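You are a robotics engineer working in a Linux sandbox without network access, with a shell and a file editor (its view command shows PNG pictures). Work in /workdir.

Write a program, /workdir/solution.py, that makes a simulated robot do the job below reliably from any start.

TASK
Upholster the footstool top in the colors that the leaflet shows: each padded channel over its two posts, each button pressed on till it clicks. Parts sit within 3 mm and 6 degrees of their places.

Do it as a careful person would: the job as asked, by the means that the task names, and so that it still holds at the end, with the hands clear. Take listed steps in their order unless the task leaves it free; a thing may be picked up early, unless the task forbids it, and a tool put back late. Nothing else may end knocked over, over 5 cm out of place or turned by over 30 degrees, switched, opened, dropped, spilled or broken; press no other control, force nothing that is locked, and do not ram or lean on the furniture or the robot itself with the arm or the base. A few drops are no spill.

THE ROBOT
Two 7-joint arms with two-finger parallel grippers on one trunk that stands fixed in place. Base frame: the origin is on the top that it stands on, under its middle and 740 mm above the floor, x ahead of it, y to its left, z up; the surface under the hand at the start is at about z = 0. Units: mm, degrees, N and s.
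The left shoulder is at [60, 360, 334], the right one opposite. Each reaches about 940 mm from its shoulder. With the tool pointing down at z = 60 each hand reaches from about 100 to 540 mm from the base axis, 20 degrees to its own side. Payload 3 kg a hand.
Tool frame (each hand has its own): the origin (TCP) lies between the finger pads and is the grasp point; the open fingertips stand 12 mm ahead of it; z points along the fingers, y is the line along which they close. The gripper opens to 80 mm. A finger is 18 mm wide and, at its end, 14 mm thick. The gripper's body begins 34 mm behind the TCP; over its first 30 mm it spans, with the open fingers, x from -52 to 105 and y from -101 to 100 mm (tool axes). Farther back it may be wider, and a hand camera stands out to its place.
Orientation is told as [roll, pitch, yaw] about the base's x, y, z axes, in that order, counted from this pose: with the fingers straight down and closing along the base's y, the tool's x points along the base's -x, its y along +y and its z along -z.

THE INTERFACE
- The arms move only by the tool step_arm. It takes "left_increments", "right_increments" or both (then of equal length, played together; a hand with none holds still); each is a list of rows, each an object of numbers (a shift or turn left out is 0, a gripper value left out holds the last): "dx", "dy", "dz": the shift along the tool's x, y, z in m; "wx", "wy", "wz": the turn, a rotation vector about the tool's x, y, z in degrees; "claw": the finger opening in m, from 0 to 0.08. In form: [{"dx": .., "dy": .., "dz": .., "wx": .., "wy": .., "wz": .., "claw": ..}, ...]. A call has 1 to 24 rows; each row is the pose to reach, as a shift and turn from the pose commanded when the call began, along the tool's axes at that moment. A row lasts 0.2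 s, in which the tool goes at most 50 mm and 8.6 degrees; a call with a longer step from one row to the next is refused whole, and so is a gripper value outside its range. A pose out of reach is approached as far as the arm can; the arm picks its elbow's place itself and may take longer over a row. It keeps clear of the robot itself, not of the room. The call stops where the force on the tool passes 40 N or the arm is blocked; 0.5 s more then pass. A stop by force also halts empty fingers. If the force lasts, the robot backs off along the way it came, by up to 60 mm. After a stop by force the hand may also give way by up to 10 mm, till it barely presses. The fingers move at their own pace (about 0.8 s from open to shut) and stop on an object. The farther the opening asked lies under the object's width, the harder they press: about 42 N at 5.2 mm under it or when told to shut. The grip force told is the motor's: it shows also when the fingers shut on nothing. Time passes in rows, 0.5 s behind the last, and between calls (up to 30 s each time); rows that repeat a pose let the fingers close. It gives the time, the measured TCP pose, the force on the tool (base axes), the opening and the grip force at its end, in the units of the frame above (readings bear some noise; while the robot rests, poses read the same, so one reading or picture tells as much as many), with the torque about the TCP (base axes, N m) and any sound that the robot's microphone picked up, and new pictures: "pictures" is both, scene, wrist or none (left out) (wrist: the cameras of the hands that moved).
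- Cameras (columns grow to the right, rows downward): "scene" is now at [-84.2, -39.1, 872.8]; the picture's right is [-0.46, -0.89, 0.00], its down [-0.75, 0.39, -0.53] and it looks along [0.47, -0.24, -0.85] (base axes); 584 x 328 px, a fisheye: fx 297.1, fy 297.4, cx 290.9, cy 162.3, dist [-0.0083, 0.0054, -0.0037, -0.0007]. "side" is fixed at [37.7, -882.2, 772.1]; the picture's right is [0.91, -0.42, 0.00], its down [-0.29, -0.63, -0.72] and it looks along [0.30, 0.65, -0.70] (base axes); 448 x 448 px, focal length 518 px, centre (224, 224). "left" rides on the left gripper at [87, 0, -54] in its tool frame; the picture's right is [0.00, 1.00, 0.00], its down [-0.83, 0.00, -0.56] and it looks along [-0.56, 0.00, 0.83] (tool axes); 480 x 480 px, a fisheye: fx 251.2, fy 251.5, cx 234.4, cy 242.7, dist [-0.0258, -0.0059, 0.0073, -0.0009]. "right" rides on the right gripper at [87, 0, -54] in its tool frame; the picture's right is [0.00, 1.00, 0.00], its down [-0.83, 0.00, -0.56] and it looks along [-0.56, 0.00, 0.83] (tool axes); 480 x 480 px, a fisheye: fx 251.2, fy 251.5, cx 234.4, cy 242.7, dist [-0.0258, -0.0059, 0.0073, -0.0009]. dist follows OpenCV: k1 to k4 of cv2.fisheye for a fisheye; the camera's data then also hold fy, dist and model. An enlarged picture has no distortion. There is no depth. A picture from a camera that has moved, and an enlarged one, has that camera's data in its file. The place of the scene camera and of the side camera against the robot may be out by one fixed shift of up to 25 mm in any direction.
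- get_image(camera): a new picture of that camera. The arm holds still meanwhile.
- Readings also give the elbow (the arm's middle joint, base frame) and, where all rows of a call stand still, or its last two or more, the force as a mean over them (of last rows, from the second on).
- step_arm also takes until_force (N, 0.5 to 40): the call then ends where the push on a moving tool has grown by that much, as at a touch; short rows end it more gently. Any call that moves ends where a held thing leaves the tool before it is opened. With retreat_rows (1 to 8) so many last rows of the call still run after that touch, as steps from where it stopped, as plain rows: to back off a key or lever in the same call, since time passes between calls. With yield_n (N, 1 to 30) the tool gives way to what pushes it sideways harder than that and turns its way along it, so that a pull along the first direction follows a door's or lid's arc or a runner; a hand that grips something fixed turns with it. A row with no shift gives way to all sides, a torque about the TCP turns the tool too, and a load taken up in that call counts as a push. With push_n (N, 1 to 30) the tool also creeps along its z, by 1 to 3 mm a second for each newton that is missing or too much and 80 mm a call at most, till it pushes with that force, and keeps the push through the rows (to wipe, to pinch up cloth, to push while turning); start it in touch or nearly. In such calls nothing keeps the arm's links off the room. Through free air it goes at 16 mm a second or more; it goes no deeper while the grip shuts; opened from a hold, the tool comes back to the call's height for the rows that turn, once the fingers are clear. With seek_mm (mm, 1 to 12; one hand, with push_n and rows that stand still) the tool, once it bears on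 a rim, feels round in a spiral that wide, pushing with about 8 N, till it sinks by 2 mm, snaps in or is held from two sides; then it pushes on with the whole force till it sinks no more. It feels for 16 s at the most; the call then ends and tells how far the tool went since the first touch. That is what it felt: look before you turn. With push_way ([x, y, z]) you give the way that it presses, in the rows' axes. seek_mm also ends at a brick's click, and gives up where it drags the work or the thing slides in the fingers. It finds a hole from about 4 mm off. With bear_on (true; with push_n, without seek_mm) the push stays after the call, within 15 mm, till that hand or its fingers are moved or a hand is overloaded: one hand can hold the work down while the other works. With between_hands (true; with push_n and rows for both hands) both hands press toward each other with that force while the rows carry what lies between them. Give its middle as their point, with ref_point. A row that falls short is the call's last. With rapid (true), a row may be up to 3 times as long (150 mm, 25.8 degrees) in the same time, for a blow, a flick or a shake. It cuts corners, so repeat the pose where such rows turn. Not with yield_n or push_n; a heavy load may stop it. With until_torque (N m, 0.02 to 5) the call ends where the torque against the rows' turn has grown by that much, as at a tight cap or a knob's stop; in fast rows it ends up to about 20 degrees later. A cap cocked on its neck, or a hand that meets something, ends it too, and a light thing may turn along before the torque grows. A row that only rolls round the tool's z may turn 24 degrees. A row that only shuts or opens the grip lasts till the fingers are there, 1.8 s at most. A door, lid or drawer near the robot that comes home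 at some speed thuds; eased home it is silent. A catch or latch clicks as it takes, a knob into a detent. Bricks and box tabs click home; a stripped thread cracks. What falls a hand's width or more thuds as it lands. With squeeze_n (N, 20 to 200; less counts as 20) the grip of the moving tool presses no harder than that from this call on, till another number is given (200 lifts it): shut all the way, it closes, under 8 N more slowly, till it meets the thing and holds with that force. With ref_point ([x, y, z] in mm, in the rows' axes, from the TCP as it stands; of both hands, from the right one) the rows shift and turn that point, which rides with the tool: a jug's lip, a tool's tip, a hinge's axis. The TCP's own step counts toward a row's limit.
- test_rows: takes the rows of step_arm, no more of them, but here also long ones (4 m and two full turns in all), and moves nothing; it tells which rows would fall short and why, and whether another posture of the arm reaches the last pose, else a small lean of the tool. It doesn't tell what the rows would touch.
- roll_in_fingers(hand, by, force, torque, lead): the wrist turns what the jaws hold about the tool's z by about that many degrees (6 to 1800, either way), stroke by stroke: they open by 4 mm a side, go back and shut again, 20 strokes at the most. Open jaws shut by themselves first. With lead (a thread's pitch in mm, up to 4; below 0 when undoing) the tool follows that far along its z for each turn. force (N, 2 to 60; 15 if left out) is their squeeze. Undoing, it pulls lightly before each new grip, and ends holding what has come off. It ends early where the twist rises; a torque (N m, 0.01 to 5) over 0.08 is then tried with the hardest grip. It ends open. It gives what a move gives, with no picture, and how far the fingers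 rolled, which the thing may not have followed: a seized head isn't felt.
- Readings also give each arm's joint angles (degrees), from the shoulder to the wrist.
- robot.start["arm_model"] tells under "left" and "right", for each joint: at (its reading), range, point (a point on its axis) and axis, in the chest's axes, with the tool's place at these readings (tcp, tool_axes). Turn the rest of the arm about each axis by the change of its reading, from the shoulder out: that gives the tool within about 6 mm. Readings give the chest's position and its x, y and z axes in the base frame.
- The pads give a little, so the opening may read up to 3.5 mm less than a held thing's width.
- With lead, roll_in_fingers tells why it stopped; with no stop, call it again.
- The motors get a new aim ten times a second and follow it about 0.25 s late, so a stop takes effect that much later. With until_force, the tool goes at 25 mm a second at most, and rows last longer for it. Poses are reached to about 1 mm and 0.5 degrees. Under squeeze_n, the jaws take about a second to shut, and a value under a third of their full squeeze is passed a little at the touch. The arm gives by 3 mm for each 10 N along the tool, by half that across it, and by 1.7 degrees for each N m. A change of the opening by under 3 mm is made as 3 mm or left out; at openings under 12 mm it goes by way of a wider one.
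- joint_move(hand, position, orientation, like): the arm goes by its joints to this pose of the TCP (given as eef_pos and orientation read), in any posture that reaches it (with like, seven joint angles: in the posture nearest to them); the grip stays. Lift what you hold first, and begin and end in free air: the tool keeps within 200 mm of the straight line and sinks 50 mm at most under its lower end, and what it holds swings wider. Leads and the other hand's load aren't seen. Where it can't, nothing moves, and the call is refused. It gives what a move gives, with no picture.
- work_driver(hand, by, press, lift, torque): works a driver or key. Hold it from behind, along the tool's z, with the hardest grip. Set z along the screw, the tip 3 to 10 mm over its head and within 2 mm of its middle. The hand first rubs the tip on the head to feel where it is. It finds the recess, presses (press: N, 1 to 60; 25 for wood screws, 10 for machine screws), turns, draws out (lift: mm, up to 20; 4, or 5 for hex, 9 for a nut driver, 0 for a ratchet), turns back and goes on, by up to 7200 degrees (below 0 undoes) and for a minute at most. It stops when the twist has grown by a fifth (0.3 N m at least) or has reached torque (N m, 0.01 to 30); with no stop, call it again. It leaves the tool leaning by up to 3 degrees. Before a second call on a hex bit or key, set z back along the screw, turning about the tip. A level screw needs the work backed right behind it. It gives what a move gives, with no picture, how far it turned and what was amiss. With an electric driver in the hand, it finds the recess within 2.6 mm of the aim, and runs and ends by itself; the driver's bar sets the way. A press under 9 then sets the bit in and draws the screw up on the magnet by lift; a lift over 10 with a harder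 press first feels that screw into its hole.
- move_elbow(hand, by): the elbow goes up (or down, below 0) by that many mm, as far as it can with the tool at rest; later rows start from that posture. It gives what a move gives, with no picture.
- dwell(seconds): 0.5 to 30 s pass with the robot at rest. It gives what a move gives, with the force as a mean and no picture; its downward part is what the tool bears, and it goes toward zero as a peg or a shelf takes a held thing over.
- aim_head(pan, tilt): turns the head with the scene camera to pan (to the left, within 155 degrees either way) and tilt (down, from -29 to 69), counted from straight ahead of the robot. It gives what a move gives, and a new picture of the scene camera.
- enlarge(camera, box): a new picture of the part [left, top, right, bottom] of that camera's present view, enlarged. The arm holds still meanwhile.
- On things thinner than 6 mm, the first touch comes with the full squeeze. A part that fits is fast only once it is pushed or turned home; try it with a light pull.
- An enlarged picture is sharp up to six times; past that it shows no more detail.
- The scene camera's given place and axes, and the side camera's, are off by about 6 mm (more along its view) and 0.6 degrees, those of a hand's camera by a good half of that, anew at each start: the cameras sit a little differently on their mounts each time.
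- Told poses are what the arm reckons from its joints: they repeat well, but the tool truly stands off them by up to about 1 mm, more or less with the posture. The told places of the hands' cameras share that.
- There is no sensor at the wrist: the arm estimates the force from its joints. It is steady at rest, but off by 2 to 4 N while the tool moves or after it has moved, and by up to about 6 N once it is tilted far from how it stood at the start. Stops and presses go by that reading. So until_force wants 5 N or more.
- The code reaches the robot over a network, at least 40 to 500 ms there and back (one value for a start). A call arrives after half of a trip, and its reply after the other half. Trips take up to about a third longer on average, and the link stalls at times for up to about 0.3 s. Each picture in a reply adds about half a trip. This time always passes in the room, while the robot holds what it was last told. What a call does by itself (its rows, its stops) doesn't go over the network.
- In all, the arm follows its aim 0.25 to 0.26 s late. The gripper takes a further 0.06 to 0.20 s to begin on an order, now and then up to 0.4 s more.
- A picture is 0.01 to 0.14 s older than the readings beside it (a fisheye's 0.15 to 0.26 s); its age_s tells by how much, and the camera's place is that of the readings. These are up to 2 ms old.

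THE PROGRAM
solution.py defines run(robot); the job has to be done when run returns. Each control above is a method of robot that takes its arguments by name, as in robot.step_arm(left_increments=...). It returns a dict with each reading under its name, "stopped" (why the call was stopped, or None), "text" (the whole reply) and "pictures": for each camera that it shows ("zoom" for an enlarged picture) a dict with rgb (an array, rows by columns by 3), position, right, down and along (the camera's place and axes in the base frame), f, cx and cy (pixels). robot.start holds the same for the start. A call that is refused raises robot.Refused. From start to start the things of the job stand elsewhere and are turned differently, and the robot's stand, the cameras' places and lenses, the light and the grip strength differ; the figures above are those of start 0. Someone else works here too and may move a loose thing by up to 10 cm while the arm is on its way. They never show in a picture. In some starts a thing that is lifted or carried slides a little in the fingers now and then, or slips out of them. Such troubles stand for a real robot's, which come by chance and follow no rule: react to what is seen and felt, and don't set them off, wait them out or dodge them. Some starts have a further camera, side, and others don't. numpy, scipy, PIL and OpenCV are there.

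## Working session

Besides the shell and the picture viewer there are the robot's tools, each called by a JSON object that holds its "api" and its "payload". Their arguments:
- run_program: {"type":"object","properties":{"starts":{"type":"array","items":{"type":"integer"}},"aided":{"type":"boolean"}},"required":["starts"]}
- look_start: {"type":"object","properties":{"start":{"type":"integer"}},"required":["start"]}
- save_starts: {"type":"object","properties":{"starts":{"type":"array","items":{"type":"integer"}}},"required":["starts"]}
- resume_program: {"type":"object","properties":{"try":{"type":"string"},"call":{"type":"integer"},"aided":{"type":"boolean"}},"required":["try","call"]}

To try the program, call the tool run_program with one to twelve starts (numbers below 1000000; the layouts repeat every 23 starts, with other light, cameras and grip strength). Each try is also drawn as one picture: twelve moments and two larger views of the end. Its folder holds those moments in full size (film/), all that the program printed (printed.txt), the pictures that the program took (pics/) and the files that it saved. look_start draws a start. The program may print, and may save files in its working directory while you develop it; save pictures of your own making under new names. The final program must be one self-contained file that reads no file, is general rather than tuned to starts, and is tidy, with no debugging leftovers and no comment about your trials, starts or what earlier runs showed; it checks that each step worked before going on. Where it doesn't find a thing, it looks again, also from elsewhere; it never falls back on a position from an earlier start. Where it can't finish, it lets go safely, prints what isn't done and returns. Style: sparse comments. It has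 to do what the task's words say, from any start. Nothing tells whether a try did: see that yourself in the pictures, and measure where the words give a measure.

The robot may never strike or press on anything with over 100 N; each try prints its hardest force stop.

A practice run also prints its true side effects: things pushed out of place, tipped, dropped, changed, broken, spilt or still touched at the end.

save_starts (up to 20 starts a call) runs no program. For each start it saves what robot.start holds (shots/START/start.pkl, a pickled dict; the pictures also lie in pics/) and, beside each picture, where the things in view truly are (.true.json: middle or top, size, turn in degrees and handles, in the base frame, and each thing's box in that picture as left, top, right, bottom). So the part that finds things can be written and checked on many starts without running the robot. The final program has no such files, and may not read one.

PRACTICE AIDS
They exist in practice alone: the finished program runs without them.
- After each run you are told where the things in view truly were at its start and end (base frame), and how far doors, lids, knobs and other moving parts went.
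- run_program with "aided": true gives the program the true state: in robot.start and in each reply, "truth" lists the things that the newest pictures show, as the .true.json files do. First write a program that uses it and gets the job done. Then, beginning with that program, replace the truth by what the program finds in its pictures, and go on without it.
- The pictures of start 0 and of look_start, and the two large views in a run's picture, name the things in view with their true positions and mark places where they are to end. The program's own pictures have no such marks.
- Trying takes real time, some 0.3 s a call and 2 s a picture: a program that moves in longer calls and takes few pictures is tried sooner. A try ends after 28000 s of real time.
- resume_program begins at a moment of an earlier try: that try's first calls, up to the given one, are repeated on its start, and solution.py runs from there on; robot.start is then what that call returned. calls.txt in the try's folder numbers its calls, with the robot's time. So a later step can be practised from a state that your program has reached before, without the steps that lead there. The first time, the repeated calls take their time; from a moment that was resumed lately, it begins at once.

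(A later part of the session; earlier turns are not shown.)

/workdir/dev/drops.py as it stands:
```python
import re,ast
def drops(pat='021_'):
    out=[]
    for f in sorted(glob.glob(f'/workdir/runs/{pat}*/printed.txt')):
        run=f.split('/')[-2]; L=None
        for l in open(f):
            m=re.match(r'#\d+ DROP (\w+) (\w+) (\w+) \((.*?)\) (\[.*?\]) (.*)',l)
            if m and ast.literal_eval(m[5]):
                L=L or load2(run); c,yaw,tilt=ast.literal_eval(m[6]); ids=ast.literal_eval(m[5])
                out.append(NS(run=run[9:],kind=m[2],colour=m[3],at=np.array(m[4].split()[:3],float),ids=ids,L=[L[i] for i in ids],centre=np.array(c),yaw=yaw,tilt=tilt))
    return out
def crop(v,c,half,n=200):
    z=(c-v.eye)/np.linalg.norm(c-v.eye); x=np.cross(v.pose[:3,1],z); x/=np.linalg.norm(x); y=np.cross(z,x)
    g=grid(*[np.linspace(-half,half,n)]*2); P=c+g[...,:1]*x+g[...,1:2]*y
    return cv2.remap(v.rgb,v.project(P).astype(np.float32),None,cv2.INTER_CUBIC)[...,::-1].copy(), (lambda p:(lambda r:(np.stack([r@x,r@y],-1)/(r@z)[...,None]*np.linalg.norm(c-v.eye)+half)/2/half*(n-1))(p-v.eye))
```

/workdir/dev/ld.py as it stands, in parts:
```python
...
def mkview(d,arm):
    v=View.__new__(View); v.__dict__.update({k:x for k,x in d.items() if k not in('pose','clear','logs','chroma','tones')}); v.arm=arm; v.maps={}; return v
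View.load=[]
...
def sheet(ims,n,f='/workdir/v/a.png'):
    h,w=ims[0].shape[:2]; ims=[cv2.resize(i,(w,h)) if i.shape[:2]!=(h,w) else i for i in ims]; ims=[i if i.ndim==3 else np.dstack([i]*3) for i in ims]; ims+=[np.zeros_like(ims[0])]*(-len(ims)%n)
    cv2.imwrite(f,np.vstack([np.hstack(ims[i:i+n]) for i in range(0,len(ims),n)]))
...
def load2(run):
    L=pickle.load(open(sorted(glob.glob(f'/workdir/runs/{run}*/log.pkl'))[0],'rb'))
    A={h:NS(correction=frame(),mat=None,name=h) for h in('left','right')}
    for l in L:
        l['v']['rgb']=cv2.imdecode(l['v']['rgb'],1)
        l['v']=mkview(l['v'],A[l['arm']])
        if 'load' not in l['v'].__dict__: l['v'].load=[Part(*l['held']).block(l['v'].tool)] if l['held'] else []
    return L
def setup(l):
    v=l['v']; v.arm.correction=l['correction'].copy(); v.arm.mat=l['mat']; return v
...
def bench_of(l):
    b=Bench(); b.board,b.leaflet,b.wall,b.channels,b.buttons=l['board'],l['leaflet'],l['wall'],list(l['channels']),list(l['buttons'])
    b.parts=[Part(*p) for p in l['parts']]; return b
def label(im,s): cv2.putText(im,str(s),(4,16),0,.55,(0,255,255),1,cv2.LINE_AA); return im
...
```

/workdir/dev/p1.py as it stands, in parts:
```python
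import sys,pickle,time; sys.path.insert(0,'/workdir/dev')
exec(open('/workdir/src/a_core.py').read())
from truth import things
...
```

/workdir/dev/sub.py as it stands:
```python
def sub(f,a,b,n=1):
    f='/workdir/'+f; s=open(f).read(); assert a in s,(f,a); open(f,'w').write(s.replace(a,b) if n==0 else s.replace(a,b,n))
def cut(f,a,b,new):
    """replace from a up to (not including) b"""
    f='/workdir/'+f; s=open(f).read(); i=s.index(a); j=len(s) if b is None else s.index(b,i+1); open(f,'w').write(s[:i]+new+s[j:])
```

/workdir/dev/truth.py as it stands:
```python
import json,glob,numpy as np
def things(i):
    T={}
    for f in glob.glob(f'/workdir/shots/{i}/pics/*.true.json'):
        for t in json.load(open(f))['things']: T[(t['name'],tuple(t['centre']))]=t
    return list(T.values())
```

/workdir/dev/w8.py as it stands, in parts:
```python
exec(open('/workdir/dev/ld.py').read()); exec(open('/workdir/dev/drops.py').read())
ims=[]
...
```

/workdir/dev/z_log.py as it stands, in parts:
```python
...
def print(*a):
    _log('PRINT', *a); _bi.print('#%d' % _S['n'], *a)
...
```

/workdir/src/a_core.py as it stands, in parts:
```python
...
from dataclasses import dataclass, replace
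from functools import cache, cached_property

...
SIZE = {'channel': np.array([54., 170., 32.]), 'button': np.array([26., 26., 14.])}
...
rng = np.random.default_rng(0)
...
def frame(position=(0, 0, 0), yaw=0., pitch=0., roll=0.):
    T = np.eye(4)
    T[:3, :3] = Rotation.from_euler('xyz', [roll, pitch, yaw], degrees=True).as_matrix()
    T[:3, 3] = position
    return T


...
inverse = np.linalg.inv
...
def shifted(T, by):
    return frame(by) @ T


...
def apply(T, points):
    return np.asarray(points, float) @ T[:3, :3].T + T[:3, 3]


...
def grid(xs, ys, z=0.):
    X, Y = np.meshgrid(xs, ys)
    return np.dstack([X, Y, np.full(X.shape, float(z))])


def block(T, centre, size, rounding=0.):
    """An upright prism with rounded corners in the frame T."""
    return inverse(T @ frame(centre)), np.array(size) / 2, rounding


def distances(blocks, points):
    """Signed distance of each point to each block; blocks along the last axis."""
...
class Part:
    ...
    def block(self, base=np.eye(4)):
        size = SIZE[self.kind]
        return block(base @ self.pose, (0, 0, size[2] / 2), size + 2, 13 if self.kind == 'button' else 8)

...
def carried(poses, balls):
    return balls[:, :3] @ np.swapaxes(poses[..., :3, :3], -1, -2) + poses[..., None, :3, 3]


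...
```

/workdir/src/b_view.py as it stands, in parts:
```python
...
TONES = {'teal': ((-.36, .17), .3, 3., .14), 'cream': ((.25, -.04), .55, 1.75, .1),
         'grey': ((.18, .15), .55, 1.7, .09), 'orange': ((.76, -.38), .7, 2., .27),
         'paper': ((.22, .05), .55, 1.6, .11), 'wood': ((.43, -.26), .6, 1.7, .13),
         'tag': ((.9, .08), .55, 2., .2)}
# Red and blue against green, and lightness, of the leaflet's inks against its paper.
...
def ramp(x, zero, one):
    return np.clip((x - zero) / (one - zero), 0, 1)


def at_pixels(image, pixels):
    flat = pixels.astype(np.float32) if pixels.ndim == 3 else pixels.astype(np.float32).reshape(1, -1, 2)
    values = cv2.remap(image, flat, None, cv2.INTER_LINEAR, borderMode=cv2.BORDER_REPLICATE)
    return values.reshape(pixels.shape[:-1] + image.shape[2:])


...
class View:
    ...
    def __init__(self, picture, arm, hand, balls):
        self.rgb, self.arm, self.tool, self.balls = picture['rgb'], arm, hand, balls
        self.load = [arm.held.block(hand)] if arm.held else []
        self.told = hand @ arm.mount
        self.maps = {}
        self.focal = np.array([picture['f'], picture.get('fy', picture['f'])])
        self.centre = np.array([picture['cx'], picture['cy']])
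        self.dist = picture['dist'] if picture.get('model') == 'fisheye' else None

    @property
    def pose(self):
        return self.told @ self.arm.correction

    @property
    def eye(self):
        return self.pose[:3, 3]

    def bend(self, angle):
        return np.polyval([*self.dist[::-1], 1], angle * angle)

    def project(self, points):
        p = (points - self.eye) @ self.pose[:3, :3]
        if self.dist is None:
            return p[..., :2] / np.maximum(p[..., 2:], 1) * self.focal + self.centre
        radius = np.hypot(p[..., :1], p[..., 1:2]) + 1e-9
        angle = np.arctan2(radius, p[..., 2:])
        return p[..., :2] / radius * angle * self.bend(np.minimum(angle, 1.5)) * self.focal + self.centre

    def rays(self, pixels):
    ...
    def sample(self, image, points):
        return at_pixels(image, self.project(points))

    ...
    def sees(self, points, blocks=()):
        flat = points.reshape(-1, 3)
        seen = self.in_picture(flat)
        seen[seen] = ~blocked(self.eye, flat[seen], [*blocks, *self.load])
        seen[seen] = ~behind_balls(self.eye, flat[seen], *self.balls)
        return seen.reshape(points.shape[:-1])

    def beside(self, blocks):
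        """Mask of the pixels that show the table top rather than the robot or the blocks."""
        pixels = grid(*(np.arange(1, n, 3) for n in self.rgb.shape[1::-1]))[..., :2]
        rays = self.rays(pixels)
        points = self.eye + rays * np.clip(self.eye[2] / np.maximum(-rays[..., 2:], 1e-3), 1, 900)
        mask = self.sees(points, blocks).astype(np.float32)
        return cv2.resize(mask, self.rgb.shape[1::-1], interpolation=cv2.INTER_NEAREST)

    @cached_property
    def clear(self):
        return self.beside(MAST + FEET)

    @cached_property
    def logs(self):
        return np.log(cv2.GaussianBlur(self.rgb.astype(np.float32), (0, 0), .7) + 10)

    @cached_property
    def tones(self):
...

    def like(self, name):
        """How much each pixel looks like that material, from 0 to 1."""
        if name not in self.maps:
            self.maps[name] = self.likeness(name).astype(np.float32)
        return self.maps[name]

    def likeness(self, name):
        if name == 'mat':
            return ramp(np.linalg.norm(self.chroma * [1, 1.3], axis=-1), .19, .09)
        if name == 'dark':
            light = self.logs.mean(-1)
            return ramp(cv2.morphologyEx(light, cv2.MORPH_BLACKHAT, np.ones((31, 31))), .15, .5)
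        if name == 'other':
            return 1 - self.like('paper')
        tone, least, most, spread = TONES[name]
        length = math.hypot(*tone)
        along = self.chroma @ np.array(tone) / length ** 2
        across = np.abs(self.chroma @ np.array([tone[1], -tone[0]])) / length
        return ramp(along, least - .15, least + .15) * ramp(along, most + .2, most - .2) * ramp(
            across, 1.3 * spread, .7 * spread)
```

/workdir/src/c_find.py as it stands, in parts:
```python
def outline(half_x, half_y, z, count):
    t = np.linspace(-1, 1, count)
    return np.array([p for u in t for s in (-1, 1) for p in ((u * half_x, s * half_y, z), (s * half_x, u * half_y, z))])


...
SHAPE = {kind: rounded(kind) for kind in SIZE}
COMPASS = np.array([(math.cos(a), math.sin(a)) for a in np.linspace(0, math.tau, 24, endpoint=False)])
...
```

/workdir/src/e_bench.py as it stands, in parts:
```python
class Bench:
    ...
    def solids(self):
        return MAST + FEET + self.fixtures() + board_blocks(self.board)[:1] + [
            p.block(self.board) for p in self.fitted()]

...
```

View /workdir/v/a.png

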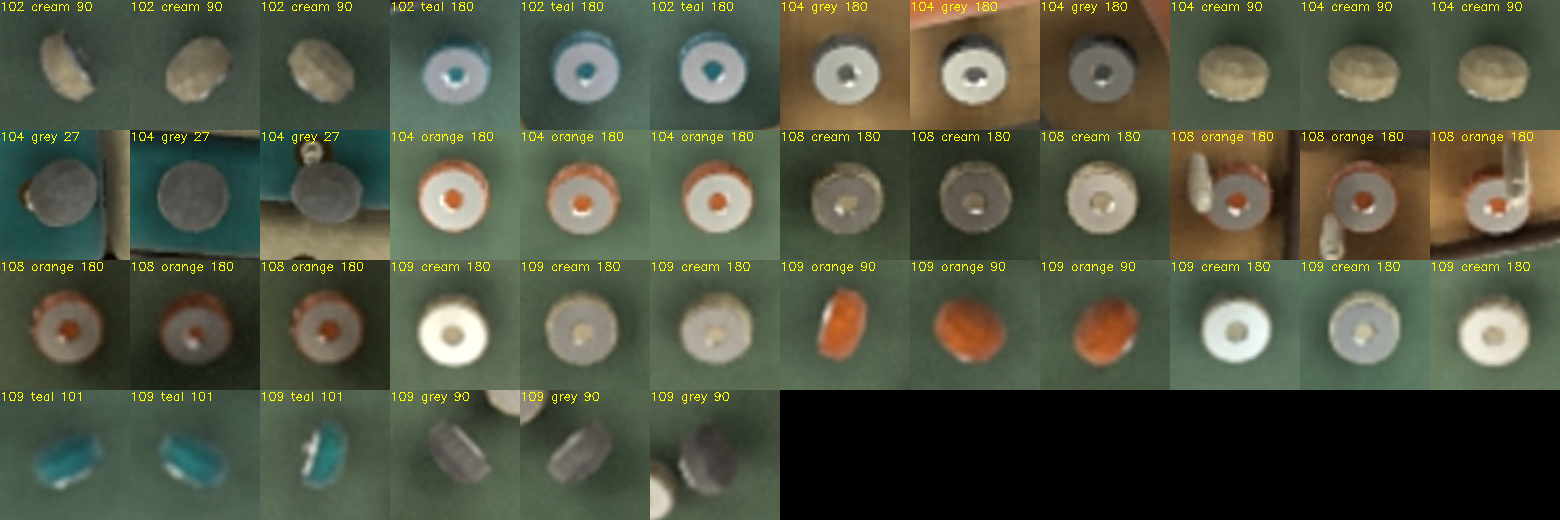

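View /workdir/v/b.png

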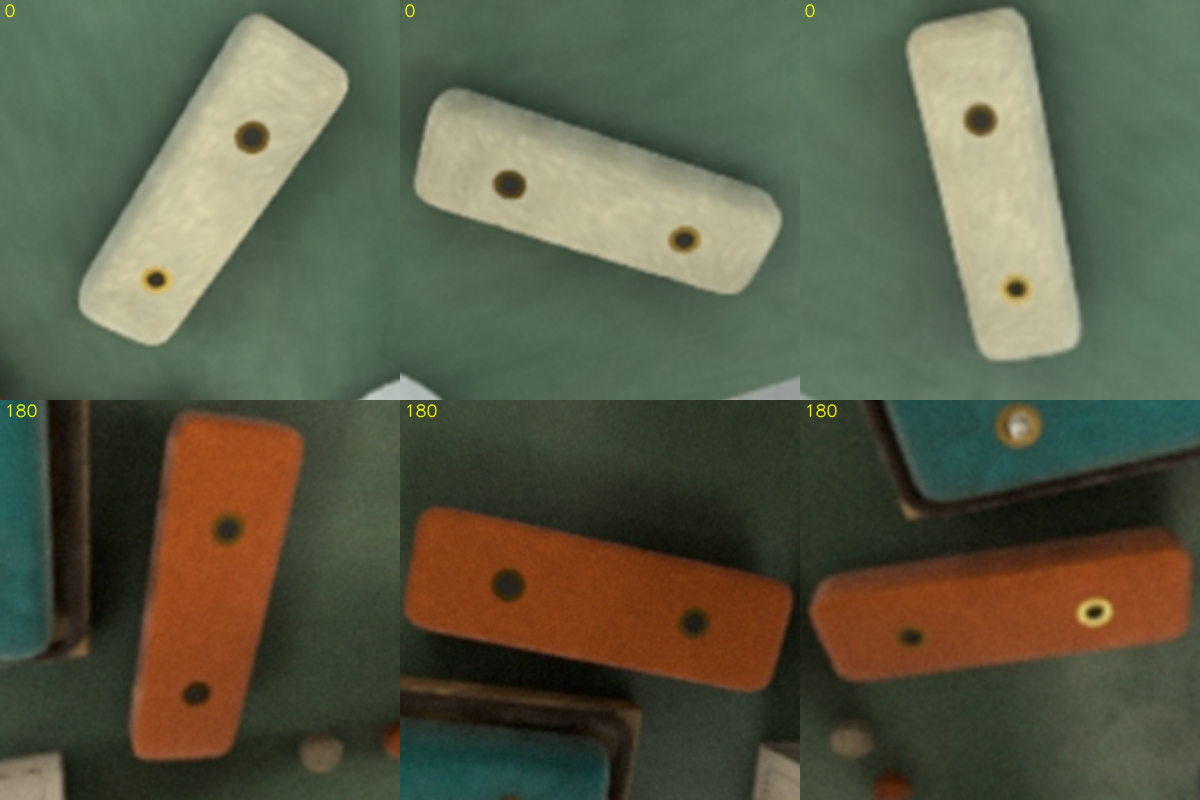

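```bash
cd /workdir && export OMP_NUM_THREADS=1 OPENBLAS_NUM_THREADS=1; python3 - <<'E'
exec(open('dev/sub.py').read())
sub('src/a_core.py','import cache, cached_property','import cache, cached_property, lru_cache')
for n in ('logs','tones','chroma'):
    sub('src/b_view.py','    @cached_property\n    def %s('%n,'    @property\n    @lru_cache(6)\n    def %s('%n)
cut('src/b_view.py','    def like(',"        if name == 'mat'",'''    @lru_cache(30)
    def like(self, name):
        """How much each pixel looks like that material, from 0 to 1."""
''')
sub('src/b_view.py',"        self.maps = {}\n","")
sub('src/b_view.py',"""        if name == 'mat':
            return ramp(np.linalg.norm(self.chroma * [1, 1.3], axis=-1), .19, .09)""","""        red, blue = cv2.split(self.chroma)
        if name == 'mat':
            return ramp(np.hypot(red, 1.3 * blue), .19, .09)""")
cut('src/b_view.py',"        tone, least, most, spread = TONES[name]",None,'''        (r, b), least, most, spread = TONES[name]
        along, across = (r * red + b * blue) / (r * r + b * b), np.abs(b * red - r * blue) / math.hypot(r, b)
        return ramp(along, least - .15, least + .15) * ramp(along, most + .2, most - .2) * ramp(
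            across, 1.3 * spread, .7 * spread)
''')
sub('src/b_view.py',"'tag': ((.9, .08), .55, 2., .2)}","'tag': ((.9, .08), .55, 2., .2), 'metal': ((.22, .11), .5, 1.7, .11)}")
E
cat > src/c_stray.py <<'E'


def unit(vectors):
    return vectors / (np.linalg.norm(vectors, axis=-1, keepdims=True) + 1e-9)


def ring(radius, z, every=3):
    return np.c_[radius * COMPASS[::every], np.full(len(COMPASS) // every, z)]


# Points on the faces with their outward normals, and whether they are of metal.
FACES = {'channel': [(grid((-14, 14), np.linspace(-70, 70, 6), z).reshape(-1, 3), (0, 0, n), False) for z, n in ((31, 1), (0, -1))]
         + [(grid([27 * n], np.linspace(-66, 66, 7), 15).reshape(-1, 3), (n, 0, 0), False) for n in (-1, 1)],
         'button': [(np.r_[ring(7, 14), ring(2, 14, 6)], (0, 0, 1), False), (ring(13, 6, 2), ring(1, 0, 2), False),
                    (ring(8, 0), (0, 0, -1), True), (ring(.1, 4, 8), (0, 0, -1), False)]}


def silhouettes(view, kind, poses, count):
    """For each pose, pixels spread evenly on the part's outline; and the outward normals there."""
    points = carried(poses, SHAPE[kind]) - view.eye
    along = unit(points.mean(1))
    right = unit(np.cross(view.pose[:3, 1], along))
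    flat = points.astype(np.float32) @ np.stack([right, np.cross(along, right), along], -1).astype(np.float32)
    flat = flat[..., :2] / flat[..., 2:]
    rows, outermost = np.arange(len(poses))[:, None], (COMPASS.astype(np.float32) @ flat.transpose(0, 2, 1)).argmax(-1)
    corners, flat = points[rows, outermost], flat[rows, outermost]
    lengths = np.linalg.norm(np.roll(flat, -1, 1) - flat, axis=-1) + 1e-9
    ends = lengths.cumsum(1)
    marks = ends[:, -1:] * (np.arange(count) + .5) / count
    leg = (marks[..., None] > ends[:, None]).sum(-1)
    back = ((ends[rows, leg] - marks) / lengths[rows, leg])[..., None]
    pixels = view.project(view.eye + back * corners[rows, leg] + (1 - back) * corners[rows, (leg + 1) % len(COMPASS)])
    return pixels, unit(np.roll(pixels, -1, 1) - np.roll(pixels, 1, 1))[..., ::-1] * (1, -1)


def contrast(a, b):
    step = np.linalg.norm(a - b, axis=-1)
    return step / (step + .06)


def outline_fit(view, kind, colour, poses, blur=1.):
    """For each pose, how well the part's outline lies on edges and its faces on the right material."""
    pixels, normals = silhouettes(view, kind, poses, 40 if kind == 'channel' else 20)
    tones = cv2.GaussianBlur(view.tones, (0, 0), .6 * blur)
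    deep, inner, outer = (at_pixels(tones, pixels + side * blur * normals) for side in (-2.6, -1, 1))
    shown = at_pixels(view.clear, pixels)
    edges = ((contrast(inner, outer) - .3 * contrast(deep, inner)) * shown).sum(1) / np.maximum(shown.sum(1), .7 * shown.shape[1])
    eyes, total, area = apply(inverse(poses), view.eye[None]), 0, 0
    for points, normal, metal in FACES[kind]:
        weights = np.maximum(0, (unit(eyes - points) * normal).sum(-1) - .1)
        world = carried(poses, points)
        weights = weights * view.sample(view.clear, world)
        total, area = total + (weights * view.sample(view.like('metal' if metal else colour), world)).sum(1), area + weights.sum(1)
    return edges * (.3 + .7 * total / (area + 1e-3))


def centred(kind, poses, sign=1):
    """From the frames of the underside to those of the middle; or back."""
    return poses @ frame((0, 0, sign * SIZE[kind][2] / 2))


def likely_places(views, kind, colour, spot, reach, blocks):
    """Frames in which a patch of the part's size and colour stands out."""
    step, levels = (3, (9, 23, 37, 54)) if kind == 'button' else (9, (18, 32, 46, 60, 74))
    ticks = np.arange(-reach, reach, step)
    spots = np.concatenate([grid(ticks + spot[0], ticks + spot[1], z).reshape(-1, 3) for z in levels])
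    cloths = [view.clear * np.maximum(view.like(colour), view.like('metal') * (kind == 'button')) for view in views]
    votes = sum(view.sample(cv2.blur(cloth, (5, 5)), spots.reshape(-1, len(ticks), 3)).ravel() for view, cloth in zip(views, cloths))
    spots = spots[votes > .45 * len(views)]
    gaps = distances(blocks, spots).min(1)
    spots = spots[(gaps > 4) & (np.minimum(gaps, spots[:, 2]) < (18 if kind == 'button' else 60))]
    if kind == 'button':
        inner, outer, turns = np.r_[ring(5, 0, 4), [(0, 0, 0)]], ring(19, 0, 2), [frame()]
    else:
        inner, outer = grid((-11, 11), (-68, -22, 22, 68)).reshape(-1, 3), outline(40, 100, 0, 4) * (1, .9, 1)
        turns = [frame(yaw=yaw, roll=roll) for yaw in range(0, 180, 12) for roll in (0, -25, 25)]
    poses, scores = [], []
    for turn in turns if len(spots) else ():
        score = 0
        for view, cloth in zip(views, cloths):
            inside, outside = (view.project(spots[:, None] + apply(turn, points)) for points in (inner, outer))
            around = contrast(np.median(at_pixels(view.tones, inside), 1, keepdims=True), at_pixels(view.tones, outside))
            score = score + at_pixels(cloth, inside).mean(1) ** 2 * np.exp(np.log(around + .02).mean(1))
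        best = np.argsort(-score)[:3000 // len(turns)]
        poses, scores = poses + [shifted(turn, p) for p in spots[best]], scores + list(score[best])
    chosen = []
    for k in np.argsort(scores)[::-1]:
        marks = apply(poses[k], inner[[0, -1]])
        if len(chosen) < 12 and all(np.abs(marks - apply(T, inner[[0, -1]])).max() > 14 for T in chosen):
            chosen.append(poses[k])
    return chosen


def find_fallen(views, kind, colour, spot, reach, blocks):
    """The pose of a part that lies anyhow within reach of the spot, outside the blocks; and how well it fits."""
    def fit(middles, blur):
        poses = centred(kind, middles, -1)
        seen = np.array([view.sees(middles[:, :3, 3], blocks) for view in views])
        fits = np.array([outline_fit(view, kind, colour, poses, blur) for view in views])
        points = carried(poses, SHAPE[kind][::7])
        sunk = np.maximum(0, -2 - np.minimum(distances(blocks, points).min(-1), points[..., 2])).mean(1)
        return (fits * seen).sum(0) / np.maximum(seen.sum(0), .8 * len(views)) - .1 * sunk

    if kind == 'button':
        turns = [frame(), frame(roll=180)] + [frame(yaw=yaw, roll=roll) for yaw in range(0, 360, 45) for roll in (40, 90)]
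        spread = np.array([2, 2, 3, 14, 14, 0])
    else:
        turns, spread = [frame(pitch=roll) for roll in range(0, 360, 40)], np.array([4, 7, 5, 5, 12, 4])
    best = np.array([place @ turn for place in likely_places(views, kind, colour, spot, reach, blocks) for turn in turns])
    if not len(best):
        return None, 0
    for share, blur, kept in [(1, 2.5, 60), (1, 2.5, 40)] + [(.7, 2, 24)] * 3 + [(.4, 1.3, 12)] * 4 + [(.2, 1, 6)] * 4 + [(.1, 1, 3)] * 2:
        count = max(8, 500 // len(best))
        noise = share * spread * rng.standard_normal((len(best), count, 6)) * (rng.random((len(best), count, 6)) < .6)
        noise[:, 0] = 0
        steps = np.tile(np.eye(4), (len(best) * count, 1, 1))
        steps[:, :3, :3] = Rotation.from_rotvec(noise[..., 3:].reshape(-1, 3), degrees=True).as_matrix()
        steps[:, :3, 3] = noise[..., :3].reshape(-1, 3)
        tries = np.repeat(best, count, 0) @ steps
        scores = fit(tries, blur).reshape(len(best), count)
        order = np.argsort(-scores.max(1))[:kept]
        best = tries[order * count + scores.argmax(1)[order]]
    return centred(kind, best[0], -1), scores.max()
E
python3 - <<'E'
exec(open('dev/sub.py').read())
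sub('src/a_core.py','return np.asarray(points, float) @ T[:3, :3].T + T[:3, 3]','return np.asarray(points, float) @ T[:3, :3].T + T[:3, 3]')
sub('src/c_stray.py','apply(inverse(poses), view.eye[None])','carried(inverse(poses), view.eye[None])')
sub('dev/ld.py',"; v.maps={}; return v","; return v")
E
cat > dev/w9.py <<'E'
exec(open('/workdir/dev/ld.py').read()); exec(open('/workdir/dev/drops.py').read())
D=[d for d in drops() if d.kind==sys.argv[1]]
if sys.argv[1]=='channel':
    L=load2('020_start101'); D.append(NS(run='101',kind='channel',colour='cream',at=np.array([350,-110,90]),L=[L[i] for i in(39,42,52)],centre=np.array([373,-98,59]),yaw=-102,tilt=41))
    L=load2('020_start100'); D.append(NS(run='100',kind='channel',colour='teal',at=np.array([330,-110,90]),L=[L[i] for i in(22,23)],centre=np.array([361,-93,22]),yaw=52,tilt=15))
ims=[]
for n,d in enumerate(D):
    if len(sys.argv)>2 and str(n) not in sys.argv[2:]: continue
    V=[setup(l) for l in d.L]; b=bench_of(d.L[0]); blocks=b.solids()
    for t in d.L[-1]['truth']:
        if ('button' in t['name'] or 'chan' in t['name']) and np.linalg.norm(t['centre']-d.centre)>5 and (d.kind=='button' and ('button' in t['name'] or t['tilt']<8)):
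            blocks.append(block(frame(t['centre'],t['yaw']),(0,0,0),t['size'],8))
    t=time.time(); P,s=find_fallen(V,d.kind,d.colour,d.at,140,blocks); t=time.time()-t
    if P is None: print(n,'none'); continue
    c=centred(d.kind,P)[:3,3]
    print(n,d.run,d.colour,len(V),'score %.2f'%s,'err',(c-d.centre).round(1),'tilt %d/%d'%(np.degrees(np.arccos(P[2,2])),d.tilt),'z',d.centre[2],'%.1fs'%t)
    for v in (V*3)[:3]:
        im,f=crop(v,c,24 if d.kind=='button' else 100,130 if d.kind=='button' else 250)
        px=silhouettes(v,d.kind,P[None],40)[0][0]
        for p in f(v.eye+v.rays(px)): cv2.circle(im,tuple(np.round(p).astype(int)),1,(0,0,255),-1)
        ims.append(label(im,n))
sheet(ims,12 if sys.argv[1]=='button' else 6,'/workdir/v/%s.png'%sys.argv[1][0])
E
python3 dev/w9.py channel > v/o1.txt 2>&1 & python3 dev/w9.py button; wait; cat v/o1.txt
```

```text
0 102 cream 3 score 0.57 err [-1.3 -0.2  2.8] tilt 81/90 z 13.0 0.9s
1 102 orange 3 score 0.60 err [-0.1  0.1 -0.3] tilt 30/8 z 55.0 0.9s
2 102 grey 2 score 0.43 err [ 84.7 -37.3 -28.7] tilt 173/16 z 87.0 0.7s
3 102 teal 3 score 0.56 err [0.7 0.1 2. ] tilt 170/180 z 7.0 1.0s
4 102 grey 3 score 0.49 err [-0.7  0.1  2.9] tilt 27/0 z 7.0 0.9s
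5 104 orange 3 score 0.57 err [ 0.7 -0.6  1.1] tilt 33/0 z 7.0 0.9s
6 104 grey 3 score 0.53 err [1.7 0.2 5.7] tilt 35/180 z 21.0 0.9s
7 104 cream 1 score 0.62 err [-0.2  4.3 -2. ] tilt 87/90 z 13.0 0.3s
8 104 teal 3 score 0.51 err [ 0.  -0.1  0.4] tilt 33/0 z 7.0 0.9s
9 104 grey 3 score 0.62 err [-0.1  1.   0.5] tilt 27/27 z 54.0 0.9s
10 104 orange 3 score 0.61 err [-0.6  0.3  1.7] tilt 169/180 z 7.0 0.9s
11 108 cream 3 score 0.66 err [ 0.6 -0.1  2.9] tilt 163/180 z 7.0 0.9s
12 108 orange 3 score 0.39 err [0.7 3.5 7.4] tilt 171/180 z 21.0 0.9s
13 108 grey 3 score 0.50 err [-7.6 60.9  7. ] tilt 29/0 z 7.0 0.9s
14 108 cream 3 score 0.60 err [0.1 0.  1.9] tilt 33/0 z 7.0 0.9s
15 108 teal 3 score 0.45 err [1.6 1.1 8.2] tilt 10/12 z 56.0 0.9s
16 108 grey 3 score 0.50 err [ 0.4 -0.4  0.2] tilt 20/0 z 53.0 0.9s
17 108 orange 2 score 0.57 err [-0.3 -0.   2.1] tilt 169/180 z 7.0 0.5s
18 109 cream 3 score 0.60 err [-0.6  0.9  2.9] tilt 169/180 z 7.0 0.8s
19 109 orange 3 score 0.51 err [-1.8 -1.2  2.9] tilt 102/90 z 13.0 0.9s
20 109 grey 3 score 0.48 err [ 0.3 -0.7 -0.1] tilt 6/0 z 7.0 0.9s
21 109 cream 3 score 0.60 err [ 0.  -0.1  2.4] tilt 168/180 z 7.0 0.9s
22 109 teal 3 score 0.44 err [-1.1 -2.1  0.1] tilt 103/101 z 13.0 0.9s
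23 109 grey 3 score 0.60 err [-19.8  31.1   1. ] tilt 38/90 z 13.0 0.9s
0 102 orange 3 score 0.54 err [1.2 0.9 0.9] tilt 45/41 z 58.0 1.2s
1 103 teal 2 score 0.51 err [-0.  -0.1 -0.6] tilt 43/39 z 51.0 0.9s
2 103 cream 3 score 0.66 err [ 0.2  0.4 -2.3] tilt 1/0 z 16.0 1.2s
3 103 grey 3 score 0.61 err [ 0.5  0.5 -0.2] tilt 38/34 z 52.0 1.3s
4 104 orange 3 score 0.53 err [-1.7  2.8 -2.8] tilt 150/34 z 28.0 1.3s
5 108 orange 3 score 0.59 err [0.4 1.2 6.9] tilt 3/180 z 16.0 1.3s
6 109 orange 3 score 0.54 err [ 0.4  1.  -2.7] tilt 14/6 z 63.0 1.2s
7 101 cream 3 score 0.65 err [-0.2  0.9 -1.7] tilt 46/41 z 59 1.3s
8 100 teal 2 score 0.57 err [-0.2  0.   0.8] tilt 152/15 z 22 0.8s
```

```bash
cd /workdir && ls && cat build.sh && wc -l src/*.py dev/*.py && ls runs | tail -30
```

```text
build.sh
dev
pics
runs
shots
solution.py
src
start0
v
#!/bin/sh
cd /workdir; cat src/[a-y]_*.py > solution.py
case "$1" in final) ;; "") cat dev/z_log.py >> solution.py;; *) cat "$1" dev/z_log.py >> solution.py;; esac
python3 -c "import ast;ast.parse(open('solution.py').read())" && wc -l solution.py
   253 src/a_core.py
   212 src/a_space.py
   156 src/b_view.py
   367 src/c_find.py
   123 src/c_stray.py
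   102 src/d_rig.py
   104 src/e_bench.py
   463 src/f_job.py
    47 dev/base0.py
    39 dev/c1.py
    30 dev/c2.py
    36 dev/cam.py
    45 dev/collect.py
    29 dev/collect2.py
    50 dev/collect3.py
    30 dev/collect4.py
    30 dev/collect5.py
    31 dev/collect6.py
    15 dev/drops.py
    27 dev/g1.py
    14 dev/g2.py
     3 dev/g3.py
    15 dev/k1.py
    28 dev/kin0.py
    47 dev/ld.py
    54 dev/m1.py
    50 dev/m2.py
    12 dev/m3.py
    38 dev/p1.py
    13 dev/p2.py
    27 dev/p3.py
    22 dev/p4.py
    15 dev/p5.py
    14 dev/p6.py
     6 dev/resume.py
     5 dev/sub.py
    15 dev/t1.py
    27 dev/t2.py
    26 dev/t3.py
     6 dev/truth.py
     6 dev/u1.py
    14 dev/u2.py
    22 dev/u3.py
    19 dev/u4.py
    14 dev/u5.py
    34 dev/u6.py
    12 dev/u7.py
    32 dev/u8.py
    33 dev/u9.py
    10 dev/v1.py
    11 dev/v2.py
     3 dev/v3.py
    15 dev/w1.py
    13 dev/w2.py
     9 dev/w3.py
    32 dev/w4.py
     8 dev/w5.py
    23 dev/w6.py
     9 dev/w7.py
    12 dev/w8.py
    22 dev/w9.py
    19 dev/x_cal.py
    47 dev/x_drop.py
   111 dev/z_log.py
  3156 total
013_start28
013_start29
013_start32
013_start33
013_start36
013_start42
014_start1
014_start20
015_start10
016_start7
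017_start7
018_start43
018_start47
019_start43
019_start47
019_start49
019_start55
020_start100
020_start101
020_start93
020_start94
020_start95
020_start96
020_start97
020_start98
021_start102
021_start103
021_start104
021_start108
021_start109
```

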